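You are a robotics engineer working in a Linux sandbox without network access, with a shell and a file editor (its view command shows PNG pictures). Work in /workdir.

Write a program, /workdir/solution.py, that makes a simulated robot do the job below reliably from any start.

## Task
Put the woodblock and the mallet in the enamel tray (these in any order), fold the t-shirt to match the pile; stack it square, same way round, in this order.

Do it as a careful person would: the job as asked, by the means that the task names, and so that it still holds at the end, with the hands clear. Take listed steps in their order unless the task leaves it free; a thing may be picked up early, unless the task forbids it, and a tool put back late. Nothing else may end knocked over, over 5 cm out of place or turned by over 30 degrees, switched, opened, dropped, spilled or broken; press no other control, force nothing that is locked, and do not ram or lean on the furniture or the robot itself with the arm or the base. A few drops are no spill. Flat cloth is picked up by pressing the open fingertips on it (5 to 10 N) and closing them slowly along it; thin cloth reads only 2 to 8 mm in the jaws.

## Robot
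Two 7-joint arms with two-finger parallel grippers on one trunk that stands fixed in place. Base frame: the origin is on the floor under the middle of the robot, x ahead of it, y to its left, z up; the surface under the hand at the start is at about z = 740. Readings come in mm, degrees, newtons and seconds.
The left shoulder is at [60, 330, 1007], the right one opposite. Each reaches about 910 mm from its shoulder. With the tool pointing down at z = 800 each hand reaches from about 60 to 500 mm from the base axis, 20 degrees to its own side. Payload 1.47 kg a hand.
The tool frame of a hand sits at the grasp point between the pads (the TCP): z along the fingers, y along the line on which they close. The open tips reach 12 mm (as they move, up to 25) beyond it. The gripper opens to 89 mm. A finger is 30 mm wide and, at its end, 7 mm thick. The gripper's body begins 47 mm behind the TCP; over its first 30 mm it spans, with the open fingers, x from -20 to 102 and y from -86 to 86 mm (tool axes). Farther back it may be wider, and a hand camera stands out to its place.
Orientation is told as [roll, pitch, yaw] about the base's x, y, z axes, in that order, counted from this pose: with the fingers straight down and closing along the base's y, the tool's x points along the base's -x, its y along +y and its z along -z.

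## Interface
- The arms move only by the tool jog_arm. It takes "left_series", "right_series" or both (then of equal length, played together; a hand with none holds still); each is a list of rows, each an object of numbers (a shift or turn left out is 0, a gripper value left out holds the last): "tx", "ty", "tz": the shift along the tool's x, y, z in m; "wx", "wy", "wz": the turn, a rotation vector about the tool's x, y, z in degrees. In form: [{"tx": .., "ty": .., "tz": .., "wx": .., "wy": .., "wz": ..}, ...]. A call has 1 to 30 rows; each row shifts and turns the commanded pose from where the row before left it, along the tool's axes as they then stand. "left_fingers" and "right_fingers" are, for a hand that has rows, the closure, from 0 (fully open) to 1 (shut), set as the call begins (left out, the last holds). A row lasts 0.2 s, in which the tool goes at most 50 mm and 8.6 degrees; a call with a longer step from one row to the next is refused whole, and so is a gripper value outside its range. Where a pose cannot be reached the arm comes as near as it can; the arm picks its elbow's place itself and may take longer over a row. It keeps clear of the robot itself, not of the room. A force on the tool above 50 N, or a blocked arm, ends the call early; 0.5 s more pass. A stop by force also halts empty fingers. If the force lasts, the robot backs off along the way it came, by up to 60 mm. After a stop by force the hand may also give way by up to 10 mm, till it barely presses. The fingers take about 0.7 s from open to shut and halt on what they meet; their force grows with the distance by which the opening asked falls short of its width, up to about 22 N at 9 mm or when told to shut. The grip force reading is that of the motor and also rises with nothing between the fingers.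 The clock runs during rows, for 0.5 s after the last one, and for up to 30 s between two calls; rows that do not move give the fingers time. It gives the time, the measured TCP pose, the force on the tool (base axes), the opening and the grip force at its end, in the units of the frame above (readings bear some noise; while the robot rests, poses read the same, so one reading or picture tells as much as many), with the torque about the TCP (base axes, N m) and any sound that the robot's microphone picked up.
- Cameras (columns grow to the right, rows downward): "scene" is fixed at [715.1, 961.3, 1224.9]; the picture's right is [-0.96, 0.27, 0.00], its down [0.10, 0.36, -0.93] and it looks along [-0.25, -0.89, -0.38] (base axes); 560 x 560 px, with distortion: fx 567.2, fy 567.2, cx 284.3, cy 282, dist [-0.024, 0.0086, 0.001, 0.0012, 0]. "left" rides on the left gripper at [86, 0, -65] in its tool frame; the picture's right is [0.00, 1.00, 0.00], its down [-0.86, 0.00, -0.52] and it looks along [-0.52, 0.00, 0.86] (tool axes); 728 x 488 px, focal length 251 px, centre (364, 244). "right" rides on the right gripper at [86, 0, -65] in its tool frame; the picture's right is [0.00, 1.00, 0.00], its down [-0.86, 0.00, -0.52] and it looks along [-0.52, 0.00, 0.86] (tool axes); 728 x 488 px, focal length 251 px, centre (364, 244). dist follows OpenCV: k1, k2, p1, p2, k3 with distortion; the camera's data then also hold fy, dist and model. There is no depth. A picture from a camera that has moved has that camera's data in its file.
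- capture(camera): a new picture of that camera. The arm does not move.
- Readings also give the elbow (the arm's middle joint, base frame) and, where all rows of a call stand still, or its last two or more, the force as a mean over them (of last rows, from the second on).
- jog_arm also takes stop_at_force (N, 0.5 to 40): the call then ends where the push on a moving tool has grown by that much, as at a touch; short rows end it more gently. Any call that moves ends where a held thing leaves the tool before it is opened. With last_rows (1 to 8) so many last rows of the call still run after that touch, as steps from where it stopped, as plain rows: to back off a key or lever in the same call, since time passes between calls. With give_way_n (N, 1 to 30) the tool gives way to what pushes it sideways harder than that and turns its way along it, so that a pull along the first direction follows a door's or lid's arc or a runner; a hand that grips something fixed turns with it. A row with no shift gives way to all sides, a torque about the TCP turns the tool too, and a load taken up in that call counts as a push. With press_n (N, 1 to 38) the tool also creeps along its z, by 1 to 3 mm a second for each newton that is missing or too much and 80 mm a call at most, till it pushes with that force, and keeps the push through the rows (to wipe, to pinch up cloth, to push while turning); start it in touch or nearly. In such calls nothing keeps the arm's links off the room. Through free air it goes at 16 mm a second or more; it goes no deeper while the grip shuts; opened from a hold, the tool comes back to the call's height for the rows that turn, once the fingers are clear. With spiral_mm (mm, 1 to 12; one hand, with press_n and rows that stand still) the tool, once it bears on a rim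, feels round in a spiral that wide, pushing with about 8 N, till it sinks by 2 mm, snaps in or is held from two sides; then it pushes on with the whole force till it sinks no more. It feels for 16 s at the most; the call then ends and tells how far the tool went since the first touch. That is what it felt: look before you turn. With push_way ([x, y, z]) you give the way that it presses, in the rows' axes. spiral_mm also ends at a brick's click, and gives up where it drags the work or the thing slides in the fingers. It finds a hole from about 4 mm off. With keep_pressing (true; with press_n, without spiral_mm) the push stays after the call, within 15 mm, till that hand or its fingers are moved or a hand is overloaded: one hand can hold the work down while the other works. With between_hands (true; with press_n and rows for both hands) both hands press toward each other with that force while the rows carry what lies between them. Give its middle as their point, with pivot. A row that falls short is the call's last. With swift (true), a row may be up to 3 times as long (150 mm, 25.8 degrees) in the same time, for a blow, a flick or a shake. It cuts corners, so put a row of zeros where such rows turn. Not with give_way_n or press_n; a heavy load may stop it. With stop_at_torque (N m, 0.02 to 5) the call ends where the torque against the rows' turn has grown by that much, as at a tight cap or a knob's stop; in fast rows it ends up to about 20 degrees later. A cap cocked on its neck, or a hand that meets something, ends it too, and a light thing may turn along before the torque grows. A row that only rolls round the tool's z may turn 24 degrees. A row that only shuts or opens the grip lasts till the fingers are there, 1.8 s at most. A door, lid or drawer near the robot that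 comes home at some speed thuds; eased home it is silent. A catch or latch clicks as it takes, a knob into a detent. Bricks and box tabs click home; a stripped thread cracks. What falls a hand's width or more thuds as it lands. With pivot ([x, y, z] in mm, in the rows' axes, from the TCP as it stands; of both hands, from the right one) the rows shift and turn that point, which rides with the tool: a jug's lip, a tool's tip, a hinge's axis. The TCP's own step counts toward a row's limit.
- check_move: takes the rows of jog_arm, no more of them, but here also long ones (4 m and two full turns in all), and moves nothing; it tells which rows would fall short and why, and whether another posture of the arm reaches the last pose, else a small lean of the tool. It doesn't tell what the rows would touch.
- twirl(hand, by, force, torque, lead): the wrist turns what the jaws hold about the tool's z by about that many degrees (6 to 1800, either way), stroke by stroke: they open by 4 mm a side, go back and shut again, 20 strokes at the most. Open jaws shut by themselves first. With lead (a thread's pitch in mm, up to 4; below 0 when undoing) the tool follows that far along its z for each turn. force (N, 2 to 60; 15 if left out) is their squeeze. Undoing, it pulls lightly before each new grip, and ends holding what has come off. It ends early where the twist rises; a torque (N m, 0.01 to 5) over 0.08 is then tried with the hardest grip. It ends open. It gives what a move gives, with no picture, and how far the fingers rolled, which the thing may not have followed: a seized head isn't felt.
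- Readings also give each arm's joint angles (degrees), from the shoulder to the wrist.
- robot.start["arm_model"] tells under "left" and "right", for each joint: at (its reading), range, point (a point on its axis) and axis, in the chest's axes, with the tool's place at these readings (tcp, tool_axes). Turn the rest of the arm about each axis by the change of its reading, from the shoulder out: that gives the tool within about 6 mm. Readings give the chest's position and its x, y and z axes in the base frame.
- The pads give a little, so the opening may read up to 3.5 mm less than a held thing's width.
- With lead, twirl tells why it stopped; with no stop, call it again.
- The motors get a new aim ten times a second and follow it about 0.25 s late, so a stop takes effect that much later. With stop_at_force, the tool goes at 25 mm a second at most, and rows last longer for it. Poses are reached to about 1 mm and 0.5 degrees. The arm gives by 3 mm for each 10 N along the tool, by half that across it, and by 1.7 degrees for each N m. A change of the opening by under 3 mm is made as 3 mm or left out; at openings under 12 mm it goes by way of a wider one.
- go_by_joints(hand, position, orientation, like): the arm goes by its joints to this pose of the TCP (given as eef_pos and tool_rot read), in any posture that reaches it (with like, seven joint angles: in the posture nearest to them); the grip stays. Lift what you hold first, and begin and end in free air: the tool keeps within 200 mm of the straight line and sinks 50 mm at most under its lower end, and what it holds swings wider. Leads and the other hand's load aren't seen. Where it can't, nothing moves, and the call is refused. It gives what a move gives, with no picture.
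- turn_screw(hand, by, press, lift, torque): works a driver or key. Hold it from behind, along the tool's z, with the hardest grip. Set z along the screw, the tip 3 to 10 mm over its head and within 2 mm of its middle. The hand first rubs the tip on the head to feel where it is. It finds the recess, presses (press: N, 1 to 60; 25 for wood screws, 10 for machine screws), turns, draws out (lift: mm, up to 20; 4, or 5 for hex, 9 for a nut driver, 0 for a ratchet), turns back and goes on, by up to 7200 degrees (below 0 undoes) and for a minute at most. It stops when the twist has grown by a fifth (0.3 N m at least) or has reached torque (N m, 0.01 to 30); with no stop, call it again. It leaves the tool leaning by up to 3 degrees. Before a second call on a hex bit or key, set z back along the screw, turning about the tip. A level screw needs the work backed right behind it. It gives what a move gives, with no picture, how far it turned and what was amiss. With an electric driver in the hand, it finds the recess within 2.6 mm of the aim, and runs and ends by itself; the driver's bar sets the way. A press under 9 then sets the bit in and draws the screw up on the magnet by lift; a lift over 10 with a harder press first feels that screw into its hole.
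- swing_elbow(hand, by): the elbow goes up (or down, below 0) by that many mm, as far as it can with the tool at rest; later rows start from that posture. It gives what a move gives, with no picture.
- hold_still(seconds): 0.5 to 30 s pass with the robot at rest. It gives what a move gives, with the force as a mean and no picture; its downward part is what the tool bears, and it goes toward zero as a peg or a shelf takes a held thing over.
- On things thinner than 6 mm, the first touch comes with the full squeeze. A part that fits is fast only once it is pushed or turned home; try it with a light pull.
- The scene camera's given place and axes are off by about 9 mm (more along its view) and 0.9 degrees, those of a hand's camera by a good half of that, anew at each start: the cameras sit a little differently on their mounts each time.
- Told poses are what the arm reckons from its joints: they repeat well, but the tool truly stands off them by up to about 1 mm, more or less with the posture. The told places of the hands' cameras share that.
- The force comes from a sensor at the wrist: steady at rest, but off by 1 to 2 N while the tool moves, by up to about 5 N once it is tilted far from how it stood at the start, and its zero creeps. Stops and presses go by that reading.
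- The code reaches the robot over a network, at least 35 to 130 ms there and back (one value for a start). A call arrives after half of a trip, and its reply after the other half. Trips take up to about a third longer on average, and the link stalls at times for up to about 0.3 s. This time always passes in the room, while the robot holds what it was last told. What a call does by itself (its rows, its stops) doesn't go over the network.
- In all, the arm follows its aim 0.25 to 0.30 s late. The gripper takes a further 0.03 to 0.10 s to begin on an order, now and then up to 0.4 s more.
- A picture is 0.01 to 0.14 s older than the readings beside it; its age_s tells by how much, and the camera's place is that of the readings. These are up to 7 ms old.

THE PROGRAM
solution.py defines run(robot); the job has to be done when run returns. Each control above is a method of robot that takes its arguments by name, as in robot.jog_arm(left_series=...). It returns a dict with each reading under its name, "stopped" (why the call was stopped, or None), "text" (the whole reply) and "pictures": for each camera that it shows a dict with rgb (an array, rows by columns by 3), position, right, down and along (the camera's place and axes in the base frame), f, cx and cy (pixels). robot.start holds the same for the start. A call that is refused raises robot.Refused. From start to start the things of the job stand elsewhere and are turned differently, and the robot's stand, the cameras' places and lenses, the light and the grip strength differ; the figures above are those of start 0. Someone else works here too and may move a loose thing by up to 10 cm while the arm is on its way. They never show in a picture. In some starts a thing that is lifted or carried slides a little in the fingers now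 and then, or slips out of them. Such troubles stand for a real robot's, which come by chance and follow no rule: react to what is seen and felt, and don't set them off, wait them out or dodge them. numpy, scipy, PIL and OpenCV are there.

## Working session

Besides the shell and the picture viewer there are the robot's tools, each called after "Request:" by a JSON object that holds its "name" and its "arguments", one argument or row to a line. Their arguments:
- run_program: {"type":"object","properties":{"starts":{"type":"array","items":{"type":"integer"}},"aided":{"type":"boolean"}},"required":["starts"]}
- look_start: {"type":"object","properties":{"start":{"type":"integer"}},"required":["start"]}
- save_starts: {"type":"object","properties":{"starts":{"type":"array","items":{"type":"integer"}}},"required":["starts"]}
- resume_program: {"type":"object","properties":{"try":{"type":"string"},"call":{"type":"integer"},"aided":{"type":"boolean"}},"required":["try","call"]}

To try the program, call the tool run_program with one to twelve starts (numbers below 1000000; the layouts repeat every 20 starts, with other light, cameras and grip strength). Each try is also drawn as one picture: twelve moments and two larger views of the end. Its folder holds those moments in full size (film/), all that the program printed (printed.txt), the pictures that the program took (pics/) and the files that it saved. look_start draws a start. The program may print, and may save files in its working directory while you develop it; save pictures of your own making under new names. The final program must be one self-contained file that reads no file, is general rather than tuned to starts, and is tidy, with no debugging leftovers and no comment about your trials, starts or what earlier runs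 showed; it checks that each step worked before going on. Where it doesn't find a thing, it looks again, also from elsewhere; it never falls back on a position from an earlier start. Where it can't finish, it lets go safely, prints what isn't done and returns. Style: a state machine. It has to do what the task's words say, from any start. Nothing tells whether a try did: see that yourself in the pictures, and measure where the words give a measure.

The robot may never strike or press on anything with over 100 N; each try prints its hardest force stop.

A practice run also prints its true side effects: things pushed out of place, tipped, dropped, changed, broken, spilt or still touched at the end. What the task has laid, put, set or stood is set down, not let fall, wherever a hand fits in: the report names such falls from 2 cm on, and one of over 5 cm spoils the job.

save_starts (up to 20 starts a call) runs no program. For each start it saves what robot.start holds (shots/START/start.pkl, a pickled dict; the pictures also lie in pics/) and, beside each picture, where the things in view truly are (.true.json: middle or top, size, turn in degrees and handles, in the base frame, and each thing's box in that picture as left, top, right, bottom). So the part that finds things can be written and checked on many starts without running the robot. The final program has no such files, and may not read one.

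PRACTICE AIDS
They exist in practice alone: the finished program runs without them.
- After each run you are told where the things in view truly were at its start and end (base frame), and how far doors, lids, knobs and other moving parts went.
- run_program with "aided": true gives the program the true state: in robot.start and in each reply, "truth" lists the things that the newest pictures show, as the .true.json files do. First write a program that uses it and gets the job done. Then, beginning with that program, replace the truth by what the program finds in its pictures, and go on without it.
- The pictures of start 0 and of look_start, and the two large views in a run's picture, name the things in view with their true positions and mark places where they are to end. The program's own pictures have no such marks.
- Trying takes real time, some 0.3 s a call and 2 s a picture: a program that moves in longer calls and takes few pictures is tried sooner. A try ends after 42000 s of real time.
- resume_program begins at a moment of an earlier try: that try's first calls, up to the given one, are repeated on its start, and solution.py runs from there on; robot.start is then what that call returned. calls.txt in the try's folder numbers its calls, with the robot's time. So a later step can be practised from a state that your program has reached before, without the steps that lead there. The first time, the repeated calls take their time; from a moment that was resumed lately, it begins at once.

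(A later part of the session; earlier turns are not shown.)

Request:
{"name": "run_program", "arguments": {
  "starts": [20,21,23,24,25,26,27,28,29,30,31,32],
  "aided": true
}}

```text
start 20: the program crashed; ended at 28 s after 26 calls; force stops 0; side effects: none; picture: runs/005_start20/film.png
truly, at the start (base frame, mm): woodblock middle [381.0, 151.0, 765.0], turned -57.0 degrees; tray top [502.0, 377.0, 744.0], turned -100.0 degrees; mallet middle [620.0, 209.0, 760.0], turned -90.0 degrees; yellow t-shirt middle [538.0, -93.0, 771.0], its own corners (two of the hem, then the upper outer ends) [[615.0, -86.0, 741.0], [543.0, -96.0, 741.0], [487.0, 8.0, 741.0], [592.0, -168.0, 741.0]], the middle of its top edge [453.0, -69.0, 745.0], 21% lying open; enamel tray middle [502.0, 377.0, 752.0], turned -100.0 degrees; folded yellow t-shirt middle [540.0, -437.0, 771.0], turned -81.0 degrees; folded yellow t-shirt middle [552.0, -426.0, 750.0], turned -83.0 degrees
truly, at the end (base frame, mm): woodblock middle [381.0, 151.0, 765.0], turned -57.0 degrees; tray top [502.0, 377.0, 744.0], turned -100.0 degrees; mallet middle [620.0, 209.0, 760.0], turned -90.0 degrees; yellow t-shirt middle [538.0, -93.0, 771.0], its own corners (two of the hem, then the upper outer ends) [[615.0, -86.0, 741.0], [543.0, -96.0, 741.0], [487.0, 8.0, 741.0], [592.0, -168.0, 741.0]], the middle of its top edge [453.0, -69.0, 745.0], 21% lying open; folded yellow t-shirt middle [540.0, -437.0, 771.0], turned -81.0 degrees; enamel tray middle [502.0, 377.0, 752.0], turned -100.0 degrees; folded yellow t-shirt middle [552.0, -426.0, 750.0], turned -83.0 degrees
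Traceback (most recent call last):
  File "solution.py", line 975, in run
    state = state()
  File "solution.py", line 605, in survey
    require(self.move({h: viewing(eyes[h], SIDE[h] * yaw) for h in HANDS}, {h: 89 for h in HANDS}), "cannot look round")
    ~~~~~~~^^^^^^^^^^^^^^^^^^^^^^^^^^^^^^^^^^^^^^^^^^^^^^^^^^^^^^^^^^^^^^^^^^^^^^^^^^^^^^^^^^^^^^^^^^^^^^^^^^^^^^^^^^^^^
  File "solution.py", line 459, in require
    raise Mishap(what)
<run_path>.Mishap: cannot look round

During handling of the above exception, another exception occurred:

Traceback (most recent call last):
  File "solution.py", line 982, in run
    job.see_shirt("gave up")  #DEV
    ~~~~~~~~~~~~~^^^^^^^^^^^
  File "solution.py", line 515, in see_shirt
    self.shirt = self.search("left" if self.last_seen[1] > 0 else "right", self.last_seen, find, level, tag=tag)
                                       ~~~~~~~~~~~~~~^^^
TypeError: 'NoneType' object is not subscriptable

start 21: the program ran to its end; ended at 260 s after 143 calls; force stops 0; side effects: none; picture: runs/005_start21/film.png
truly, at the start (base frame, mm): woodblock middle [318.0, 261.0, 765.0], turned -63.0 degrees; tray top [473.0, 467.0, 744.0], turned -68.0 degrees; mallet middle [529.0, 252.0, 760.0], turned 118.0 degrees; yellow t-shirt middle [488.0, 7.0, 771.0], its own corners (two of the hem, then the upper outer ends) [[565.0, 14.0, 741.0], [493.0, 4.0, 741.0], [437.0, 108.0, 741.0], [542.0, -68.0, 741.0]], the middle of its top edge [403.0, 31.0, 745.0], 21% lying open; folded yellow t-shirt middle [439.0, -394.0, 771.0], turned -97.0 degrees; folded yellow t-shirt middle [449.0, -398.0, 750.0], turned -99.0 degrees
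truly, at the end (base frame, mm): woodblock middle [417.0, 481.0, 769.0], turned -68.0 degrees; tray top [473.0, 467.0, 744.0], turned -68.0 degrees; mallet middle [482.0, 440.0, 764.0], turned 112.0 degrees; yellow t-shirt middle [399.0, -360.0, 789.0], its own corners (two of the hem, then the upper outer ends) [[423.0, -246.0, 743.0], [417.0, -252.0, 769.0], [399.0, -459.0, 784.0], [425.0, -375.0, 792.0]], the middle of its top edge [505.0, -428.0, 799.0], 30% lying open; folded yellow t-shirt middle [439.0, -394.0, 771.0], turned -97.0 degrees; folded yellow t-shirt middle [449.0, -398.0, 750.0], turned -99.0 degrees; enamel tray middle [473.0, 467.0, 752.0], turned -68.0 degrees

start 23: the program crashed; ended at 251 s after 128 calls; force stops 0; side effects: ts tee is still touched; picture: runs/005_start23/film.png
truly, at the start (base frame, mm): woodblock middle [322.0, 293.0, 765.0], turned 92.0 degrees; tray top [477.0, 525.0, 744.0], turned -90.0 degrees; mallet middle [475.0, 303.0, 760.0], turned 133.0 degrees; yellow t-shirt middle [488.0, 57.0, 771.0], its own corners (two of the hem, then the upper outer ends) [[565.0, 64.0, 741.0], [493.0, 54.0, 741.0], [437.0, 158.0, 741.0], [542.0, -18.0, 741.0]], the middle of its top edge [403.0, 81.0, 745.0], 21% lying open; folded yellow t-shirt middle [463.0, -288.0, 771.0], turned -80.0 degrees; folded yellow t-shirt middle [474.0, -276.0, 750.0], turned -83.0 degrees; washing tub middle [791.0, -254.0, 782.0], turned -115.0 degrees; enamel tray middle [477.0, 525.0, 752.0], turned -90.0 degrees
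truly, at the end (base frame, mm): woodblock middle [432.0, 562.0, 769.0], turned 90.0 degrees; tray top [477.0, 525.0, 744.0], turned -90.0 degrees; mallet middle [475.0, 496.0, 764.0], turned 90.0 degrees; yellow t-shirt middle [380.0, -75.0, 840.0], its own corners (two of the hem, then the upper outer ends) [[421.0, 23.0, 755.0], [516.0, -73.0, 751.0], [380.0, -118.0, 825.0], [441.0, -46.0, 874.0]], the middle of its top edge [369.0, -88.0, 976.0], 22% lying open; folded yellow t-shirt middle [463.0, -288.0, 771.0], turned -80.0 degrees; folded yellow t-shirt middle [474.0, -276.0, 750.0], turned -83.0 degrees
Traceback (most recent call last):
  File "solution.py", line 975, in run
    state = state()
  File "solution.py", line 933, in stack
    self.carry(chain(hands(pile.at(foot - end * 35, 0), high, 0)), "over", step=36)
    ~~~~~~~~~~^^^^^^^^^^^^^^^^^^^^^^^^^^^^^^^^^^^^^^^^^^^^^^^^^^^^^^^^^^^^^^^^^^^^^
  File "solution.py", line 560, in carry
    require(done, "a move with the cloth fell short")
    ~~~~~~~^^^^^^^^^^^^^^^^^^^^^^^^^^^^^^^^^^^^^^^^^^
  File "solution.py", line 459, in require
    raise Mishap(what)
<run_path>.Mishap: a move with the cloth fell short

During handling of the above exception, another exception occurred:

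Traceback (most recent call last):
  File "solution.py", line 980, in run
    job.let_go()
    ~~~~~~~~~~^^
  File "solution.py", line 591, in let_go
    arms.go({h: reaching(h, arms.aim[h], min(arms.aim[h][2], TABLE + 70), arms.aim[h][3]) for h in holding})
                ~~~~~~~~^^^^^^^^^^^^^^^^^^^^^^^^^^^^^^^^^^^^^^^^^^^^^^^^^^^^^^^^^^^^^^^^^
  File "solution.py", line 71, in reaching
    way = np.asarray(xy) - SHOULDER[hand][:2]
          ~~~~~~~~~~~~~~~^~~~~~~~~~~~~~~~~~~~
ValueError: operands could not be broadcast together with shapes (6,) (2,)

start 24: the program crashed; ended at 237 s after 117 calls; force stops 1, the hardest at 73 N; side effects: ts tee is still touched; picture: runs/005_start24/film.png
truly, at the start (base frame, mm): woodblock middle [441.0, 156.0, 765.0], turned -122.0 degrees; tray top [479.0, 340.0, 744.0], turned -73.0 degrees; mallet middle [636.0, 159.0, 760.0], turned 67.0 degrees; yellow t-shirt middle [542.0, -67.0, 771.0], its own corners (two of the hem, then the upper outer ends) [[465.0, -74.0, 741.0], [537.0, -64.0, 741.0], [593.0, -168.0, 741.0], [488.0, 9.0, 741.0]], the middle of its top edge [627.0, -91.0, 745.0], 20% lying open; enamel tray middle [479.0, 340.0, 752.0], turned -73.0 degrees; folded yellow t-shirt middle [489.0, -463.0, 771.0], turned -94.0 degrees; folded yellow t-shirt middle [499.0, -463.0, 750.0], turned -96.0 degrees
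truly, at the end (base frame, mm): woodblock middle [427.0, 361.0, 769.0], turned -72.0 degrees; tray top [479.0, 340.0, 744.0], turned -73.0 degrees; mallet middle [488.0, 313.0, 764.0], turned 108.0 degrees; yellow t-shirt middle [446.0, -479.0, 807.0], its own corners (two of the hem, then the upper outer ends) [[511.0, -398.0, 822.0], [371.0, -364.0, 783.0], [462.0, -482.0, 789.0], [409.0, -467.0, 844.0]], the middle of its top edge [483.0, -554.0, 797.0], 22% lying open; folded yellow t-shirt middle [489.0, -463.0, 771.0], turned -94.0 degrees; folded yellow t-shirt middle [499.0, -463.0, 750.0], turned -96.0 degrees; washing tub middle [807.0, -396.0, 782.0], turned -81.0 degrees
Traceback (most recent call last):
  File "solution.py", line 975, in run
    state = state()
  File "solution.py", line 935, in stack
    self.carry(chain(hands(pile.at(foot - end * 8, 0), PILE_TOP + hang - 5, 0), hands(pile.at(last - end * 38, 0), PILE_TOP + 38, 0), hands(pile.at(last, 0), PILE_TOP + 14, 0)), "stack", step=30)
    ~~~~~~~~~~^^^^^^^^^^^^^^^^^^^^^^^^^^^^^^^^^^^^^^^^^^^^^^^^^^^^^^^^^^^^^^^^^^^^^^^^^^^^^^^^^^^^^^^^^^^^^^^^^^^^^^^^^^^^^^^^^^^^^^^^^^^^^^^^^^^^^^^^^^^^^^^^^^^^^^^^^^^^^^^^^^^^^^^^^^^^^^^^^^^^^
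  File "solution.py", line 560, in carry
    require(done, "a move with the cloth fell short")
    ~~~~~~~^^^^^^^^^^^^^^^^^^^^^^^^^^^^^^^^^^^^^^^^^^
  File "solution.py", line 459, in require
    raise Mishap(what)
<run_path>.Mishap: a move with the cloth fell short

During handling of the above exception, another exception occurred:

Traceback (most recent call last):
  File "solution.py", line 980, in run
    job.let_go()
    ~~~~~~~~~~^^
  File "solution.py", line 591, in let_go
    arms.go({h: reaching(h, arms.aim[h], min(arms.aim[h][2], TABLE + 70), arms.aim[h][3]) for h in holding})
                ~~~~~~~~^^^^^^^^^^^^^^^^^^^^^^^^^^^^^^^^^^^^^^^^^^^^^^^^^^^^^^^^^^^^^^^^^
  File "solution.py", line 71, in reaching
    way = np.asarray(xy) - SHOULDER[hand][:2]
          ~~~~~~~~~~~~~~~^~~~~~~~~~~~~~~~~~~~
ValueError: operands could not be broadcast together with shapes (6,) (2,)

start 25: the program ran to its end; ended at 251 s after 130 calls; force stops 0; side effects: none; picture: runs/005_start25/film.png
truly, at the start (base frame, mm): woodblock middle [327.0, 236.0, 765.0], turned -157.0 degrees; tray top [365.0, 470.0, 744.0], turned -102.0 degrees; mallet middle [525.0, 239.0, 760.0], turned 74.0 degrees; yellow t-shirt middle [442.0, 33.0, 771.0], its own corners (two of the hem, then the upper outer ends) [[365.0, 26.0, 741.0], [437.0, 36.0, 741.0], [493.0, -68.0, 741.0], [388.0, 108.0, 741.0]], the middle of its top edge [527.0, 9.0, 745.0], 20% lying open; folded yellow t-shirt middle [364.0, -358.0, 771.0], turned -87.0 degrees; folded yellow t-shirt middle [375.0, -353.0, 750.0], turned -90.0 degrees; enamel tray middle [365.0, 470.0, 752.0], turned -102.0 degrees; washing tub middle [674.0, -334.0, 782.0], turned -93.0 degrees
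truly, at the end (base frame, mm): woodblock middle [328.0, 514.0, 769.0], turned -102.0 degrees; tray top [365.0, 470.0, 744.0], turned -102.0 degrees; mallet middle [358.0, 441.0, 764.0], turned 77.0 degrees; yellow t-shirt middle [397.0, -359.0, 799.0], its own corners (two of the hem, then the upper outer ends) [[414.0, -346.0, 783.0], [446.0, -401.0, 783.0], [429.0, -391.0, 791.0], [435.0, -314.0, 783.0]], the middle of its top edge [492.0, -348.0, 765.0], 26% lying open; folded yellow t-shirt middle [364.0, -358.0, 771.0], turned -87.0 degrees; folded yellow t-shirt middle [375.0, -353.0, 750.0], turned -90.0 degrees; enamel tray middle [365.0, 470.0, 752.0], turned -102.0 degrees; washing tub middle [674.0, -334.0, 782.0], turned -93.0 degrees

start 26: the program ran to its end; ended at 95 s after 58 calls; force stops 0; side effects: none; picture: runs/005_start26/film.png
truly, at the start (base frame, mm): woodblock middle [328.0, 285.0, 765.0], turned -99.0 degrees; tray top [376.0, 508.0, 744.0], turned -83.0 degrees; mallet middle [545.0, 320.0, 760.0], turned -128.0 degrees; yellow t-shirt middle [438.0, 57.0, 771.0], its own corners (two of the hem, then the upper outer ends) [[515.0, 64.0, 741.0], [443.0, 54.0, 741.0], [387.0, 158.0, 741.0], [492.0, -18.0, 741.0]], the middle of its top edge [353.0, 81.0, 745.0], 21% lying open; folded yellow t-shirt middle [400.0, -361.0, 771.0], turned -91.0 degrees; folded yellow t-shirt middle [410.0, -359.0, 750.0], turned -93.0 degrees; enamel tray middle [376.0, 508.0, 752.0], turned -83.0 degrees
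truly, at the end (base frame, mm): woodblock middle [328.0, 539.0, 769.0], turned -82.0 degrees; tray top [376.0, 508.0, 744.0], turned -83.0 degrees; mallet middle [380.0, 480.0, 764.0], turned -82.0 degrees; yellow t-shirt middle [438.0, 57.0, 771.0], its own corners (two of the hem, then the upper outer ends) [[515.0, 64.0, 741.0], [443.0, 54.0, 741.0], [387.0, 158.0, 741.0], [492.0, -18.0, 741.0]], the middle of its top edge [353.0, 81.0, 745.0], 21% lying open; folded yellow t-shirt middle [400.0, -361.0, 771.0], turned -91.0 degrees; folded yellow t-shirt middle [410.0, -359.0, 750.0], turned -93.0 degrees
not done: out of reach

start 27: the program crashed; ended at 95 s after 52 calls; force stops 0; side effects: ts tee is still touched; picture: runs/005_start27/film.png
truly, at the start (base frame, mm): woodblock middle [339.0, 265.0, 765.0], turned -19.0 degrees; tray top [425.0, 469.0, 744.0], turned -107.0 degrees; mallet middle [466.0, 239.0, 760.0], turned 30.0 degrees; yellow t-shirt middle [438.0, 7.0, 771.0], its own corners (two of the hem, then the upper outer ends) [[515.0, 14.0, 741.0], [443.0, 4.0, 741.0], [387.0, 108.0, 741.0], [492.0, -68.0, 741.0]], the middle of its top edge [353.0, 31.0, 745.0], 21% lying open; folded yellow t-shirt middle [456.0, -321.0, 771.0], turned -90.0 degrees; folded yellow t-shirt middle [466.0, -318.0, 750.0], turned -92.0 degrees; enamel tray middle [425.0, 469.0, 752.0], turned -107.0 degrees
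truly, at the end (base frame, mm): woodblock middle [388.0, 517.0, 769.0], turned -106.0 degrees; tray top [425.0, 469.0, 744.0], turned -107.0 degrees; mallet middle [413.0, 441.0, 764.0], turned 73.0 degrees; yellow t-shirt middle [435.0, 70.0, 1048.0], its own corners (two of the hem, then the upper outer ends) [[441.0, -100.0, 887.0], [448.0, 204.0, 844.0], [440.0, 271.0, 1150.0], [427.0, -71.0, 1154.0]], the middle of its top edge [425.0, 73.0, 1030.0], 20% lying open
Traceback (most recent call last):
  File "solution.py", line 975, in run
    state = state()
  File "solution.py", line 705, in open_by_tips
    half = self.stretch(lambda half: self.pair((x + 230, y), half, 1150, yaws), 180, 250, 1.6) - 4
           ~~~~~~~~~~~~^^^^^^^^^^^^^^^^^^^^^^^^^^^^^^^^^^^^^^^^^^^^^^^^^^^^^^^^^^^^^^^^^^^^^^^
  File "solution.py", line 571, in stretch
    self.carry(hands_at(half), "stretch")
    ~~~~~~~~~~^^^^^^^^^^^^^^^^^^^^^^^^^^^
  File "solution.py", line 560, in carry
    require(done, "a move with the cloth fell short")
    ~~~~~~~^^^^^^^^^^^^^^^^^^^^^^^^^^^^^^^^^^^^^^^^^^
  File "solution.py", line 459, in require
    raise Mishap(what)
<run_path>.Mishap: a move with the cloth fell short

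During handling of the above exception, another exception occurred:

Traceback (most recent call last):
  File "solution.py", line 980, in run
    job.let_go()
    ~~~~~~~~~~^^
  File "solution.py", line 591, in let_go
    arms.go({h: reaching(h, arms.aim[h], min(arms.aim[h][2], TABLE + 70), arms.aim[h][3]) for h in holding})
                ~~~~~~~~^^^^^^^^^^^^^^^^^^^^^^^^^^^^^^^^^^^^^^^^^^^^^^^^^^^^^^^^^^^^^^^^^
  File "solution.py", line 71, in reaching
    way = np.asarray(xy) - SHOULDER[hand][:2]
          ~~~~~~~~~~~~~~~^~~~~~~~~~~~~~~~~~~~
ValueError: operands could not be broadcast together with shapes (6,) (2,)

start 28: the program ran to its end; ended at 163 s after 89 calls; force stops 0; side effects: pressed on wallx- with the arm or base; picture: runs/005_start28/film.png
truly, at the start (base frame, mm): woodblock middle [301.0, 141.0, 765.0], turned 91.0 degrees; tray top [420.0, 337.0, 744.0], turned -92.0 degrees; mallet middle [512.0, 154.0, 760.0], turned 127.0 degrees; yellow t-shirt middle [442.0, -67.0, 771.0], its own corners (two of the hem, then the upper outer ends) [[365.0, -74.0, 741.0], [437.0, -64.0, 741.0], [493.0, -168.0, 741.0], [388.0, 9.0, 741.0]], the middle of its top edge [527.0, -91.0, 745.0], 20% lying open; folded yellow t-shirt middle [393.0, -419.0, 771.0], turned -84.0 degrees; folded yellow t-shirt middle [405.0, -411.0, 750.0], turned -87.0 degrees; enamel tray middle [420.0, 337.0, 752.0], turned -92.0 degrees
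truly, at the end (base frame, mm): woodblock middle [373.0, 375.0, 769.0], turned 88.0 degrees; tray top [420.0, 337.0, 744.0], turned -92.0 degrees; mallet middle [415.0, 307.0, 764.0], turned 88.0 degrees; yellow t-shirt middle [438.0, -8.0, 747.0], its own corners (two of the hem, then the upper outer ends) [[658.0, 76.0, 757.0], [654.0, -96.0, 759.0], [365.0, -75.0, 761.0], [360.0, 18.0, 753.0]], the middle of its top edge [242.0, -12.0, 742.0], 60% lying open; enamel tray middle [420.0, 337.0, 752.0], turned -92.0 degrees
not done: out of reach

start 29: the program crashed; ended at 327 s after 183 calls; force stops 0; side effects: ts tee is still touched; picture: runs/005_start29/film.png
truly, at the start (base frame, mm): woodblock middle [404.0, 242.0, 765.0], turned -31.0 degrees; tray top [482.0, 417.0, 744.0], turned -104.0 degrees; mallet middle [573.0, 207.0, 760.0], turned -58.0 degrees; yellow t-shirt middle [538.0, -43.0, 771.0], its own corners (two of the hem, then the upper outer ends) [[615.0, -36.0, 741.0], [543.0, -46.0, 741.0], [487.0, 58.0, 741.0], [592.0, -118.0, 741.0]], the middle of its top edge [453.0, -19.0, 745.0], 21% lying open; enamel tray middle [482.0, 417.0, 752.0], turned -104.0 degrees; folded yellow t-shirt middle [470.0, -435.0, 771.0], turned -89.0 degrees
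truly, at the end (base frame, mm): woodblock middle [448.0, 463.0, 769.0], turned -104.0 degrees; tray top [482.0, 417.0, 744.0], turned -104.0 degrees; mallet middle [476.0, 388.0, 764.0], turned -104.0 degrees; yellow t-shirt middle [414.0, -240.0, 827.0], its own corners (two of the hem, then the upper outer ends) [[443.0, -227.0, 751.0], [579.0, -318.0, 742.0], [431.0, -144.0, 903.0], [333.0, -230.0, 741.0]], the middle of its top edge [378.0, -173.0, 945.0], 22% lying open; folded yellow t-shirt middle [470.0, -435.0, 771.0], turned -89.0 degrees; folded yellow t-shirt middle [480.0, -431.0, 750.0], turned -91.0 degrees
Traceback (most recent call last):
  File "solution.py", line 975, in run
    state = state()
  File "solution.py", line 933, in stack
    self.carry(chain(hands(pile.at(foot - end * 35, 0), high, 0)), "over", step=36)
    ~~~~~~~~~~^^^^^^^^^^^^^^^^^^^^^^^^^^^^^^^^^^^^^^^^^^^^^^^^^^^^^^^^^^^^^^^^^^^^^
  File "solution.py", line 560, in carry
    require(done, "a move with the cloth fell short")
    ~~~~~~~^^^^^^^^^^^^^^^^^^^^^^^^^^^^^^^^^^^^^^^^^^
  File "solution.py", line 459, in require
    raise Mishap(what)
<run_path>.Mishap: a move with the cloth fell short

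During handling of the above exception, another exception occurred:

Traceback (most recent call last):
  File "solution.py", line 980, in run
    job.let_go()
    ~~~~~~~~~~^^
  File "solution.py", line 591, in let_go
    arms.go({h: reaching(h, arms.aim[h], min(arms.aim[h][2], TABLE + 70), arms.aim[h][3]) for h in holding})
                ~~~~~~~~^^^^^^^^^^^^^^^^^^^^^^^^^^^^^^^^^^^^^^^^^^^^^^^^^^^^^^^^^^^^^^^^^
  File "solution.py", line 71, in reaching
    way = np.asarray(xy) - SHOULDER[hand][:2]
          ~~~~~~~~~~~~~~~^~~~~~~~~~~~~~~~~~~~
ValueError: operands could not be broadcast together with shapes (6,) (2,)

start 30: the program crashed; ended at 112 s after 62 calls; force stops 0; side effects: ts tee is still touched; picture: runs/005_start30/film.png
truly, at the start (base frame, mm): woodblock middle [347.0, 340.0, 765.0], turned 14.0 degrees; tray top [415.0, 513.0, 744.0], turned -96.0 degrees; mallet middle [578.0, 265.0, 760.0], turned -46.0 degrees; yellow t-shirt middle [492.0, 83.0, 771.0], its own corners (two of the hem, then the upper outer ends) [[415.0, 76.0, 741.0], [487.0, 86.0, 741.0], [543.0, -18.0, 741.0], [438.0, 159.0, 741.0]], the middle of its top edge [577.0, 59.0, 745.0], 20% lying open; folded yellow t-shirt middle [438.0, -318.0, 771.0], turned -69.0 degrees; folded yellow t-shirt middle [447.0, -309.0, 750.0], turned -72.0 degrees; enamel tray middle [415.0, 513.0, 752.0], turned -96.0 degrees
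truly, at the end (base frame, mm): woodblock middle [372.0, 553.0, 769.0], turned 84.0 degrees; tray top [415.0, 513.0, 744.0], turned -96.0 degrees; mallet middle [409.0, 485.0, 764.0], turned -96.0 degrees; yellow t-shirt middle [478.0, 126.0, 1050.0], its own corners (two of the hem, then the upper outer ends) [[454.0, 285.0, 881.0], [452.0, -18.0, 854.0], [477.0, -70.0, 1156.0], [490.0, 273.0, 1151.0]], the middle of its top edge [495.0, 121.0, 1029.0], 19% lying open
Traceback (most recent call last):
  File "solution.py", line 975, in run
    state = state()
  File "solution.py", line 705, in open_by_tips
    half = self.stretch(lambda half: self.pair((x + 230, y), half, 1150, yaws), 180, 250, 1.6) - 4
           ~~~~~~~~~~~~^^^^^^^^^^^^^^^^^^^^^^^^^^^^^^^^^^^^^^^^^^^^^^^^^^^^^^^^^^^^^^^^^^^^^^^
  File "solution.py", line 571, in stretch
    self.carry(hands_at(half), "stretch")
    ~~~~~~~~~~^^^^^^^^^^^^^^^^^^^^^^^^^^^
  File "solution.py", line 560, in carry
    require(done, "a move with the cloth fell short")
    ~~~~~~~^^^^^^^^^^^^^^^^^^^^^^^^^^^^^^^^^^^^^^^^^^
  File "solution.py", line 459, in require
    raise Mishap(what)
<run_path>.Mishap: a move with the cloth fell short

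During handling of the above exception, another exception occurred:

Traceback (most recent call last):
  File "solution.py", line 980, in run
    job.let_go()
    ~~~~~~~~~~^^
  File "solution.py", line 591, in let_go
    arms.go({h: reaching(h, arms.aim[h], min(arms.aim[h][2], TABLE + 70), arms.aim[h][3]) for h in holding})
                ~~~~~~~~^^^^^^^^^^^^^^^^^^^^^^^^^^^^^^^^^^^^^^^^^^^^^^^^^^^^^^^^^^^^^^^^^
  File "solution.py", line 71, in reaching
    way = np.asarray(xy) - SHOULDER[hand][:2]
          ~~~~~~~~~~~~~~~^~~~~~~~~~~~~~~~~~~~
ValueError: operands could not be broadcast together with shapes (6,) (2,)

start 31: the program crashed; ended at 109 s after 66 calls; force stops 0; side effects: ts tee is still touched; picture: runs/005_start31/film.png
truly, at the start (base frame, mm): woodblock middle [283.0, 291.0, 765.0], turned 140.0 degrees; tray top [459.0, 484.0, 744.0], turned -93.0 degrees; mallet middle [419.0, 262.0, 760.0], turned -37.0 degrees; yellow t-shirt middle [438.0, 57.0, 771.0], its own corners (two of the hem, then the upper outer ends) [[515.0, 64.0, 741.0], [443.0, 54.0, 741.0], [387.0, 158.0, 741.0], [492.0, -18.0, 741.0]], the middle of its top edge [353.0, 81.0, 745.0], 21% lying open; folded yellow t-shirt middle [397.0, -268.0, 771.0], turned -92.0 degrees; folded yellow t-shirt middle [407.0, -267.0, 750.0], turned -95.0 degrees; enamel tray middle [459.0, 484.0, 752.0], turned -93.0 degrees
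truly, at the end (base frame, mm): woodblock middle [417.0, 524.0, 769.0], turned 86.0 degrees; tray top [459.0, 484.0, 744.0], turned -93.0 degrees; mallet middle [459.0, 456.0, 764.0], turned -92.0 degrees; yellow t-shirt middle [439.0, 74.0, 1050.0], its own corners (two of the hem, then the upper outer ends) [[450.0, -90.0, 886.0], [447.0, 213.0, 851.0], [443.0, 271.0, 1151.0], [430.0, -71.0, 1148.0]], the middle of its top edge [423.0, 74.0, 1031.0], 20% lying open
Traceback (most recent call last):
  File "solution.py", line 975, in run
    state = state()
  File "solution.py", line 705, in open_by_tips
    half = self.stretch(lambda half: self.pair((x + 230, y), half, 1150, yaws), 180, 250, 1.6) - 4
           ~~~~~~~~~~~~^^^^^^^^^^^^^^^^^^^^^^^^^^^^^^^^^^^^^^^^^^^^^^^^^^^^^^^^^^^^^^^^^^^^^^^
  File "solution.py", line 571, in stretch
    self.carry(hands_at(half), "stretch")
    ~~~~~~~~~~^^^^^^^^^^^^^^^^^^^^^^^^^^^
  File "solution.py", line 560, in carry
    require(done, "a move with the cloth fell short")
    ~~~~~~~^^^^^^^^^^^^^^^^^^^^^^^^^^^^^^^^^^^^^^^^^^
  File "solution.py", line 459, in require
    raise Mishap(what)
<run_path>.Mishap: a move with the cloth fell short

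During handling of the above exception, another exception occurred:

Traceback (most recent call last):
  File "solution.py", line 980, in run
    job.let_go()
    ~~~~~~~~~~^^
  File "solution.py", line 591, in let_go
    arms.go({h: reaching(h, arms.aim[h], min(arms.aim[h][2], TABLE + 70), arms.aim[h][3]) for h in holding})
                ~~~~~~~~^^^^^^^^^^^^^^^^^^^^^^^^^^^^^^^^^^^^^^^^^^^^^^^^^^^^^^^^^^^^^^^^^
  File "solution.py", line 71, in reaching
    way = np.asarray(xy) - SHOULDER[hand][:2]
          ~~~~~~~~~~~~~~~^~~~~~~~~~~~~~~~~~~~
ValueError: operands could not be broadcast together with shapes (6,) (2,)

start 32: the program ran to its end; ended at 105 s after 60 calls; force stops 0; side effects: ts mallet was dropped, not set down; mallet was let fall 15 cm into its place; picture: runs/005_start32/film.png
truly, at the start (base frame, mm): woodblock middle [403.0, 308.0, 765.0], turned -31.0 degrees; tray top [443.0, 528.0, 744.0], turned -89.0 degrees; mallet middle [623.0, 343.0, 760.0], turned 107.0 degrees; yellow t-shirt middle [488.0, 57.0, 771.0], its own corners (two of the hem, then the upper outer ends) [[565.0, 64.0, 741.0], [493.0, 54.0, 741.0], [437.0, 158.0, 741.0], [542.0, -18.0, 741.0]], the middle of its top edge [403.0, 81.0, 745.0], 21% lying open; folded yellow t-shirt middle [430.0, -260.0, 771.0], turned -85.0 degrees; folded yellow t-shirt middle [442.0, -252.0, 750.0], turned -87.0 degrees
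truly, at the end (base frame, mm): woodblock middle [400.0, 560.0, 769.0], turned -88.0 degrees; tray top [443.0, 528.0, 744.0], turned -89.0 degrees; mallet middle [429.0, 176.0, 762.0], turned 126.0 degrees; yellow t-shirt middle [488.0, 57.0, 771.0], its own corners (two of the hem, then the upper outer ends) [[565.0, 64.0, 741.0], [493.0, 54.0, 741.0], [438.0, 160.0, 741.0], [542.0, -18.0, 741.0]], the middle of its top edge [403.0, 81.0, 745.0], 20% lying open; folded yellow t-shirt middle [430.0, -260.0, 771.0], turned -85.0 degrees; folded yellow t-shirt middle [442.0, -252.0, 750.0], turned -87.0 degrees
not done: the handle is not in the fingers
```

```bash
cd /workdir; cat runs/005_start20/dev.log | cut -c1-420; echo; for s in 26 27 30 31 32; do echo "--- $s"; grep -e SHORT -e STOP -e MISHAP -e error -e elbow runs/005_start$s/dev.log | cut -c1-400; done
```

```text
layout 0 {'side': 'single', 'half': 'H', 'stack': 'collar', 'hw': 32, 'taut': 1, 'twist': 1}
== survey
   SHORT left [ 374  200 1039  180   17    0] [ 461  200 1039   41   -9    0] 
   SHORT right [ 374 -250 1039 -180   17    0] [ 454 -250 1039  -51   -8    0] 
   elbow left [259.9, 109.7, 1024.0] [259.9, 109.7, 1024.0] 8.0 
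MISHAP cannot look round
[   24|  8.0] mishap    l:[461,200,1039,41,-9,0] F[0,0,0] w88.8 e[110,1024] r:[454,-250,1039,-51,-8,0] F[0,0,0] w88.8 e[-223,1285]
== survey
   elbow left [274.0, 128.9, 1056.2] [146.2, 201.0, 1261.1] 14.2 
   SHORT left [ 374  200 1039  180   17    0] [ 461  199 1039   40   -9    0] 
   SHORT right [ 374 -250 1039 -180   17    0] [ 460 -250 1039  -43   -9    0] 
   elbow left [250.9, 102.9, 1031.0] [250.9, 102.9, 1031.0] 17.2 
MISHAP cannot look round
[   48| 17.2] mishap    l:[461,199,1039,40,-9,0] F[0,0,0] w88.8 e[103,1031] r:[460,-250,1039,-43,-9,0] F[0,0,0] w88.8 e[-239,1290]
== survey
   elbow left [264.0, 121.1, 1066.2] [148.2, 195.1, 1257.2] 23.2 
   SHORT left [ 374  200 1039  180   17    0] [ 460  200 1039   40  -10    0] 
   SHORT right [ 374 -250 1039 -180   17    0] [ 454 -250 1038  -51   -8    0] 
   elbow left [254.0, 105.8, 1029.0] [254.9, 106.1, 1029.1] 26.3 
MISHAP cannot look round
[   74| 26.3] mishap    l:[460,200,1039,40,-10,0] F[0,0,0] w88.8 e[106,1029] r:[454,-250,1038,-50,-8,0] F[0,0,0] w88.8 e[-219,1283]

--- 26
   STOP left [ 374  200 1039  180   17    0] [ 430  201 1040   90    0    0] 
   STOP right [ 374 -250 1039 -180   17    0] [ 429 -249 1038  -90    0    0] 
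MISHAP cannot look round
   error {'left': [1.0, -6.0, -3.0], 'right': [2.0, -1.0, 0.0]} edge 204.0 heap [434.  63.]
   elbow left [-115.0, 474.8, 1199.1] [-116.1, 288.0, 1243.9] 24.9 
   STOP left [327 540 764 188   0   0] [327 539 770 188   0   0] 
   STOP left [402 484 741 188   0   0] [401 484 748 188   0   0] 
   elbow left [-87.9, 195.0, 1226.9] [-24.1, 337.0, 1293.1] 83.3 
   STOP left [387 152 860   0   0  -8] [ 374   75 1072  167   16   -1] 
   STOP right [497 -16 860   0   0   8] [ 278 -329  989 -167    0    1] 
MISHAP out of reach
   STOP left [385 151 860   0   0  -8] [ 373   69 1070  166   15   -1] 
   STOP right [494 -18 860   0   0   8] [ 280 -328  988 -166    0    0] 
MISHAP out of reach
--- 27
   elbow left [-56.9, 72.0, 1099.1] [-121.1, 270.9, 1236.0] 9.1 
   error {'left': [-7.0, 4.0, -6.9], 'right': [0.0, 1.0, 0.0]} edge 208.0 heap [437.  14.]
   elbow left [-80.2, 178.0, 1220.9] [-118.1, 265.9, 1236.8] 13.3 
   elbow left [-185.0, 165.8, 1050.9] [-213.1, 287.0, 1117.8] 19.8 
   STOP left [389 516 764 164   0   0] [388 516 774 164   0   0] 
   elbow left [13.9, 116.9, 1208.9] [-76.9, 218.1, 1246.1] 41.9 
   elbow left [-82.1, 186.0, 1224.9] [-73.9, 289.8, 1269.9] 47.4 
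   STOP left [393 447 741 164   0   0] [393 446 747 164   0   0] 
   elbow left [-43.1, 166.0, 1232.9] [-60.1, 189.1, 1239.9] 67.5 
   elbow left [-56.8, 89.2, 1137.2] [-29.9, 272.9, 1285.1] 78.7 
   SHORT left [ 438  300 1150    0    0    0] [ 438  293 1150    1    0    0] 
MISHAP a move with the cloth fell short
--- 30
   elbow left [-58.0, 73.0, 1099.0] [-118.9, 284.0, 1240.0] 9.3 
   error {'left': [2.0, 2.0, 0.1], 'right': [0.0, 5.0, 0.0]} edge 252.0 heap [503.  95.]
   elbow left [-150.0, 138.1, 1095.2] [-197.0, 246.1, 1130.9] 18.6 
   STOP left [371 554 764 174   0   0] [372 554 771 174   0   0] 
   elbow left [2.0, 146.9, 1234.0] [-53.9, 202.2, 1250.0] 38.8 
   elbow left [39.9, 214.9, 1281.0] [42.1, 265.0, 1296.9] 45.2 
   STOP left [433 483 786 174   0   0] [529 332 786 224   0   0] 
   elbow left [32.1, 195.0, 1270.9] [34.9, 273.9, 1298.0] 65.3 
   STOP left [431 483 741 174   0   0] [431 482 746 174   0   0] 
   elbow left [-18.1, 167.8, 1244.0] [-47.1, 196.9, 1250.9] 85.9 
   elbow left [-28.0, 110.1, 1187.1] [-7.7, 296.1, 1294.9] 95.4 
   SHORT left [ 482  300 1150    0    0    0] [ 478  294 1151    1    0    0] 
MISHAP a move with the cloth fell short
--- 31
   elbow left [-56.0, 71.0, 1097.8] [-121.9, 267.1, 1234.0] 8.9 
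   error {'left': [3.0, 1.0, -4.3], 'right': [-3.0, -4.0, 0.0]} edge 208.0 heap [433.  61.]
   elbow left [-59.9, 178.9, 1234.0] [-81.0, 212.0, 1240.8] 13.2 
   elbow left [-188.9, 169.0, 981.0] [-217.0, 222.2, 1010.0] 19.4 
   STOP left [418 526 764 176   0   0] [418 527 770 176   0   0] 
   elbow left [82.1, 111.1, 1206.9] [-32.1, 211.9, 1264.0] 40.3 
   elbow left [-125.9, 172.1, 1176.9] [-130.1, 297.0, 1233.8] 46.1 
   STOP left [480 459 741 178   0   0] [480 459 748 178   0   0] 
   elbow left [-86.0, 462.0, 1231.0] [-85.0, 341.9, 1267.0] 66.2 
   elbow left [-110.2, 325.0, 1251.0] [-69.1, 266.1, 1268.1] 72.4 
   elbow left [-77.8, 238.9, 1255.0] [4.9, 367.1, 1297.1] 78.0 
   STOP left [384 152 860   0   0  -8] [ 363   89 1044  144   14   -2] 
   STOP right [493 -16 860   0   0   8] [ 319 -292  971 -144    0    1] 
MISHAP out of reach
   STOP left [383 151 860   0   0  -8] [ 362   88 1040  141   14   -2] 
   STOP right [494 -15 860   0   0   8] [ 327 -290  973 -141    0    1] 
MISHAP out of reach
   SHORT left [ 438  300 1150    0    0    0] [ 436  294 1150    1    0    0] 
MISHAP a move with the cloth fell short
--- 32
   elbow left [205.9, 413.9, 1252.9] [177.9, 367.1, 1278.0] 3.5 
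   elbow left [-82.1, 97.0, 1125.9] [-118.2, 293.7, 1241.9] 11.6 
   error {'left': [-2.0, 2.0, -6.2], 'right': [-1.0, 4.0, 0.0]} edge 252.0 heap [485.  68.]
   elbow left [-131.0, 169.1, 1169.0] [-151.1, 300.9, 1213.9] 21.5 
   STOP left [397 561 764 182   0   0] [398 560 771 182   0   0] 
   elbow left [5.0, 181.0, 1259.1] [-10.1, 196.1, 1263.9] 44.2 
   elbow left [-37.0, 149.0, 1223.0] [-79.0, 256.1, 1260.0] 50.0 
MISHAP the handle is not in the fingers
   elbow left [-36.1, 170.1, 1239.1] [-46.1, 295.0, 1282.9] 71.1 
MISHAP the handle is not in the fingers
   elbow left [-50.9, 159.0, 1224.0] [-63.1, 265.8, 1270.1] 89.8 
MISHAP the handle is not in the fingers
   elbow left [-41.9, 228.8, 1268.2] [-26.9, 266.9, 1284.0] 104.3 
```

```bash
cd /workdir; cat runs/005_start21/dev.log | cut -c1-260 | sed 's/{.corners.*//' 
```

```text
layout 1 {'side': 'single', 'half': 'H', 'stack': 'two', 'diag': 45, 'hw': 36, 'taut': 1}
== survey
   error {'left': [3.0, 1.0, -3.0], 'right': [-3.0, 5.0, 0.0]} edge 254.0 heap [485.  10.]
== clear_tools
   elbow left [-78.0, 442.9, 1246.0] [-88.9, 373.0, 1260.9] 12.7 
   elbow right [-121.9, -386.9, 1235.9] [-108.9, -300.1, 1250.1] 13.9 
   tray [472. 467.] 22 {'name': 'tray', 'top': [473.0, 467.0, 744.0], 'size': [144.0, 234.0], 'yaw': -68.0} {'woodblock': ([323.0, 261.0], np.False_), 'mallet': ([529.0, 253.0], np.False_)}
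== <lambda>
   not found from 344.0 261.4000244140625
   tool woodblock [321. 260.] 28 [[318.0, 261.0, 765.0], -63.0]
[   83| 26.2] woodblock l:[320,260,767,208,0,0] F[0,0,0] w20.0 e[328,1302] r:[304,-410,1000,-180,0,0] F[0,0,0] w88.8 e[-301,1250]
   STOP left [418 482 764 202   0   0] [417 482 771 202   0   0] 
[  106| 32.3] set       l:[418,482,771,202,0,0] F[0,0,0] w20.0 e[353,1297] r:[304,-410,1000,-180,0,0] F[0,0,0] w88.8 e[-301,1250]
== clear_tools
   tray [471. 469.] 22 {'name': 'tray', 'top': [473.0, 467.0, 744.0], 'size': [144.0, 234.0], 'yaw': -68.0} {'woodblock': ([415.0, 484.0], np.True_), 'mallet': ([529.0, 254.0], np.False_)}
== <lambda>
   tool mallet [530. 250.] -151 [[529.0, 252.0, 760.0], 118.0]
[  143| 46.7] mallet    l:[511,240,744,209,0,0] F[0,0,0] w20.0 e[321,1268] r:[304,-410,1001,-180,0,0] F[0,0,0] w88.8 e[-301,1250]
   STOP left [463 431 741 202   0   0] [463 432 747 202   0   0] 
[  160| 52.4] set       l:[463,432,747,202,0,0] F[0,0,0] w20.0 e[359,1284] r:[304,-410,1001,-180,0,0] F[0,0,0] w88.8 e[-301,1250]
== clear_tools
   tray [471. 469.] 22 {'name': 'tray', 'top': [473.0, 467.0, 744.0], 'size': [144.0, 234.0], 'yaw': -68.0} {'woodblock': ([415.0, 485.0], np.True_), 'mallet': ([483.0, 439.0], np.True_)}
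   truth pile own [[565, 14, 741], [493, 4, 741], [437, 108, 741], [542, -68, 741], [403, 31, 745]] top 849.0 open 0.21 c [488.0, 7.0, 771.0] 
   pile [ 437. -395.] -7 215x181 [[439.0, -394.0, 771.0], -97.0]
   lane 93 -37 93
== inspect
   truth inspect own [[565, 14, 741], [493, 4, 741], [437, 108, 741], [542, -68, 741], [403, 31, 745]] top 849.0 open 0.21 c [488.0, 7.0, 771.0] 
   shirt area 29284 print 124 None
== open_by_tips
   tips [[436.0, 124.0], [558.0, -88.0]] [[436.0, 100.0], [546.0, -68.0]]
[  220| 72.4] down      l:[437,99,744,0,0,-8] F[0,0,5] w45.2 e[280,1278] r:[546,-68,742,0,0,8] F[0,0,2] w44.8 e[-255,1235]
[  239| 73.2] down      l:[437,99,744,0,0,-8] F[0,0,5] w45.2 e[280,1278] r:[546,-68,742,0,0,8] F[-1,0,4] w44.8 e[-255,1235]
[  296| 74.5] pinch     l:[437,99,743,0,0,-8] F[0,-1,4] w5.6 e[280,1278] r:[547,-66,744,0,0,8] F[-1,0,7] w6.4 e[-255,1235]
[  392| 77.3] lift      l:[484,273,1150,0,0,0] F[0,-1,0] w5.2 e[329,1304] r:[482,-88,1151,0,0,0] F[0,1,0] w6.4 e[-290,1293]
[  416| 78.1] stretch   l:[484,285,1151,0,0,0] F[0,-2,0] w5.6 e[330,1304] r:[483,-100,1151,0,0,0] F[0,2,0] w6.4 e[-294,1294]
[  550| 82.1] lay       l:[389,280,766,0,0,0] F[0,-1,0] w5.2 e[324,1303] r:[389,-97,766,0,0,0] F[0,1,0] w6.4 e[-284,1292]
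[  605| 84.6] release   l:[383,280,896,0,0,0] F[0,0,0] w40.5 e[336,1295] r:[383,-97,896,0,0,0] F[0,0,0] w40.5 e[-326,1305]
== inspect
   elbow left [-18.8, 230.2, 1276.1] [18.1, 316.0, 1300.9] 91.6 
   truth inspect own [[648, -96, 742], [650, 221, 749], [385, 289, 754], [374, -106, 767], [456, 55, 742]] top 781.0 open 0.7 c [455.0, 63.0, 747.0] 
   shirt area 104396 print 3824 (array([650.,  65.]), -180, 312, 314)
== lay_by_hem
[  645| 96.7] down      l:[638,206,742,135,0,0] F[-1,0,7] w35.6 e[310,1205] r:[639,-79,742,-135,0,0] F[0,0,4] w36.4 e[-283,1169]
[  830|102.9] pinch     l:[637,204,742,135,0,0] F[0,-2,5] w3.2 e[310,1204] r:[638,-77,742,-134,0,0] F[0,2,4] w3.2 e[-283,1170]
[  949|107.4] lift2     l:[633,237,1236,135,21,-4] F[0,-2,0] w3.2 e[320,1286] r:[632,-52,1238,-135,27,13] F[1,0,0] w2.8 e[-297,1278]
[  969|108.3] stretch   l:[633,243,1235,135,22,-4] F[0,-3,0] w3.2 e[322,1286] r:[633,-57,1237,-135,27,13] F[1,2,0] w3.2 e[-299,1279]
[ 1070|113.1] lay2      l:[313,241,758,135,0,0] F[0,-2,1] w3.2 e[320,1303] r:[313,-57,759,-135,0,0] F[0,2,0] w3.2 e[-290,1297]
[ 1105|116.2] release   l:[284,240,887,135,0,0] F[0,0,0] w40.5 e[345,1243] r:[284,-56,888,-135,0,0] F[0,0,0] w40.0 e[-316,1293]
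== inspect
   truth inspect own [[322, -52, 753], [325, 252, 750], [538, 283, 747], [588, -94, 741], [676, 128, 743]] top 775.0 open 0.84 c [479.0, 110.0, 746.0] 
   shirt area 126972 print 0 (array([296., 102.]), 1, 316, 390)
== fold_sides
[ 1138|123.7] down      l:[559,300,743,184,0,0] F[-1,-2,11] w34.4 e[366,1250] r:[304,-358,1001,-180,0,0] F[0,0,0] w40.0 e[-292,1243]
[ 1166|125.1] pinch     l:[560,302,744,184,0,0] F[1,-1,8] w2.8 e[366,1250] r:[304,-358,1001,-180,0,0] F[0,0,0] w40.0 e[-292,1243]
[ 1200|126.9] sleeve    l:[568,161,761,184,0,0] F[0,0,0] w2.8 e[322,1239] r:[304,-358,1001,-180,0,0] F[0,0,0] w40.0 e[-292,1243]
[ 1240|129.5] release   l:[570,132,890,184,0,0] F[0,0,0] w34.0 e[314,1268] r:[304,-357,1001,-180,0,0] F[0,0,0] w40.0 e[-292,1243]
   truth sleeve own [[323, -51, 753], [345, 242, 760], [539, 171, 762], [589, -94, 741], [675, 131, 742]] top 775.0 open 0.72 c [482.0, 97.0, 747.0] 
   frame [305. 105.] 3.6 L 378 collar [683. 129.] edges [[161, -156], [132, -159], [111, -162], [106, -165], [101, -216], [100, -235], [103, -178], [88, -93]]
[ 1268|137.7] down      l:[303,541,1000,180,0,0] F[0,0,0] w88.8 e[316,1280] r:[575,-106,742,-176,0,0] F[0,0,4] w34.4 e[-297,1218]
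[ 1297|139.0] pinch     l:[303,541,1000,180,0,0] F[0,0,0] w88.8 e[316,1280] r:[575,-105,742,-176,0,0] F[0,1,3] w2.8 e[-297,1218]
[ 1357|142.6] sleeve    l:[304,541,1000,180,0,0] F[0,0,0] w88.8 e[316,1280] r:[560,127,770,-176,0,0] F[0,0,0] w2.8 e[-182,1137]
[ 1392|145.0] release   l:[304,541,1000,180,0,0] F[0,0,0] w88.8 e[316,1280] r:[558,156,899,-176,0,0] F[0,0,-1] w33.6 e[-153,1127]
   truth sleeve own [[345, -36, 767], [345, 242, 759], [538, 174, 761], [571, 133, 749], [675, 129, 742]] top 778.0 open 0.56 c [481.0, 117.0, 749.0] 
   frame [316. 107.] 3.3 L 368 collar [683. 128.] edges [[156, -151], [125, -114], [112, -107], [105, -102], [100, -102], [100, -103], [99, -102], [68, -66]]
[ 1425|154.6] down      l:[333,253,743,183,0,-1] F[-1,-3,11] w30.8 e[309,1304] r:[304,-358,1002,-180,0,0] F[0,0,0] w33.6 e[-322,1243]
[ 1455|155.9] pinch     l:[333,253,745,183,1,0] F[1,-2,10] w3.6 e[308,1304] r:[303,-358,1002,-180,0,0] F[0,0,0] w33.6 e[-322,1243]
[ 1497|157.8] corner    l:[332,169,756,183,0,0] F[0,0,2] w3.6 e[301,1303] r:[304,-358,1002,-180,0,0] F[0,0,0] w33.6 e[-321,1243]
[ 1535|160.2] release   l:[334,140,887,183,0,0] F[0,0,1] w29.5 e[306,1289] r:[304,-358,1002,-180,0,0] F[0,0,0] w33.6 e[-322,1243]
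   truth corner own [[342, -32, 764], [349, 150, 756], [536, 177, 760], [570, 134, 750], [675, 129, 742]] top 777.0 open 0.54 c [480.0, 117.0, 749.0] 
   frame [312. 114.] 2.0 L 371 collar [683. 127.] edges [[97, -158], [105, -117], [109, -111], [108, -105], [100, -104], [98, -104], [98, -104], [77, -77]]
[ 1564|166.8] down      l:[305,541,1000,180,0,0] F[1,-1,0] w88.8 e[317,1280] r:[342,-35,743,-178,0,0] F[-1,1,8] w30.4 e[-283,1282]
[ 1606|168.6] pinch     l:[305,541,1000,180,0,0] F[0,0,0] w88.8 e[317,1280] r:[342,-35,744,-178,0,0] F[1,1,6] w2.8 e[-283,1282]
[ 1646|170.5] corner    l:[305,541,1000,180,0,0] F[0,-1,0] w88.8 e[317,1280] r:[336,51,758,-178,0,0] F[0,0,0] w2.8 e[-257,1263]
[ 1687|173.6] release   l:[305,541,1000,180,0,0] F[0,0,0] w88.8 e[317,1280] r:[335,82,886,-178,0,0] F[0,0,0] w29.5 e[-271,1287]
   truth corner own [[332, 60, 754], [344, 146, 756], [536, 177, 761], [560, 129, 749], [675, 129, 742]] top 783.0 open 0.54 c [478.0, 116.0, 749.0] 
   frame [298. 102.] 3.9 L 386 collar [683. 128.] edges [[100, -108], [111, -114], [112, -113], [113, -110], [107, -105], [102, -105], [103, -104], [93, -101]]
== fold_half
   elbow left [-126.9, 235.1, 1218.0] [-123.1, 334.0, 1242.1] 182.7 
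   elbow right [-62.1, -248.0, 1265.9] [17.0, -351.1, 1301.2] 184.3 
[ 1728|187.4] down      l:[307,161,748,274,1,-10] F[2,0,10] w36.8 e[314,1304] r:[313,36,745,-266,-1,10] F[0,-2,5] w36.0 e[-245,1280]
[ 1761|188.8] pinch     l:[307,161,749,274,1,-10] F[0,0,10] w3.6 e[314,1304] r:[313,37,746,-266,0,10] F[1,0,5] w7.6 e[-245,1280]
[ 1859|192.7] half      l:[560,179,772,274,1,-10] F[0,0,0] w3.2 e[308,1258] r:[569,53,774,-266,-1,10] F[0,0,0] w7.6 e[-213,1199]
[ 1917|195.2] release   l:[591,182,902,274,0,-10] F[0,0,0] w40.0 e[312,1276] r:[599,56,904,-266,-1,10] F[0,0,0] w39.6 e[-221,1212]
   truth half own [[596, 76, 751], [544, 156, 758], [520, 174, 757], [549, 133, 747], [663, 137, 742]] top 793.0 open 0.32 c [535.0, 119.0, 754.0] 
   packet [555. 116.] 6 236x224 fill 0.86
== stack
   elbow right [-121.0, -407.9, 1229.8] [-118.1, -333.0, 1245.9] 206.9 
   truth pile own [[596, 76, 751], [544, 156, 758], [520, 174, 757], [549, 133, 747], [663, 137, 742]] top 793.0 open 0.32 c [535.0, 119.0, 754.0] 
   pile [ 437. -395.] -7 215x181 [[439.0, -394.0, 771.0], -97.0]
[ 2001|213.5] press     l:[555,114,737,96,0,0] F[0,0,1] w88.8 e[255,1233] r:[304,-357,1002,-180,0,0] F[0,0,0] w88.8 e[-328,1243]
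[ 2020|214.2] press     l:[555,114,734,96,0,0] F[0,0,2] w88.8 e[254,1231] r:[304,-357,1002,-180,0,0] F[0,0,0] w88.8 e[-328,1243]
[ 2039|215.0] press     l:[555,114,733,96,-1,-1] F[0,0,5] w89.2 e[254,1231] r:[304,-357,1003,-180,0,0] F[0,0,0] w88.8 e[-328,1243]
[ 2059|215.8] press     l:[555,113,732,96,-1,-1] F[-1,0,6] w89.2 e[254,1230] r:[304,-357,1003,-180,0,0] F[0,0,0] w88.8 e[-328,1243]
[ 2215|221.1] twisted   l:[554,113,731,264,0,0] F[1,-1,4] w90.0 e[177,1217] r:[304,-357,1002,-180,0,0] F[0,0,0] w88.8 e[-328,1243]
   truth twist own [[521, 166, 750], [543, 77, 758], [560, 52, 758], [550, 99, 747], [441, 128, 748]] top 793.0 open 0.31 c [565.0, 107.0, 754.0] 
   packet [553. 118.] 163 235x225 fill 0.83
[ 2290|234.0] down      l:[499,202,752,253,-9,-29] F[-1,-1,4] w44.8 e[238,1242] r:[459,76,744,-107,0,0] F[0,0,1] w44.8 e[-205,1218]
[ 2317|234.8] down      l:[499,202,752,253,-9,-29] F[-1,-2,4] w44.8 e[238,1242] r:[459,77,743,-107,0,0] F[0,-1,4] w44.8 e[-204,1217]
[ 2375|236.4] pinch     l:[500,203,752,253,-9,-29] F[0,0,6] w4.3 e[238,1242] r:[461,77,744,-107,0,0] F[0,-1,6] w5.6 e[-204,1217]
[ 2458|239.1] lift3     l:[635,161,994,253,-9,-29] F[0,-1,-1] w4.3 e[257,1221] r:[595,35,994,-107,3,2] F[0,0,0] w5.2 e[-230,1223]
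[ 2639|243.2] over      l:[293,-313,997,263,-3,-30] F[0,-1,-1] w4.3 e[173,1259] r:[276,-443,993,-97,0,0] F[0,1,0] w5.2 e[-340,1230]
[ 2828|246.0] stack     l:[493,-337,799,264,-1,-34] F[0,-1,1] w4.3 e[91,1107] r:[478,-467,795,-97,0,0] F[-1,0,1] w5.2 e[-339,1289]
[ 2979|248.7] release   l:[523,-340,928,264,-1,-33] F[0,-1,0] w44.4 e[106,1102] r:[507,-470,925,-97,0,0] F[0,0,0] w45.2 e[-345,1299]
   elbow left [-71.9, 581.0, 1096.9] [-55.1, 310.9, 1280.9] 256.7 
   truth end own [[423, -246, 743], [417, -252, 769], [399, -459, 784], [425, -375, 792], [505, -428, 799]] top 834.0 open 0.3 c [399.0, -360.0, 789.0] 
```

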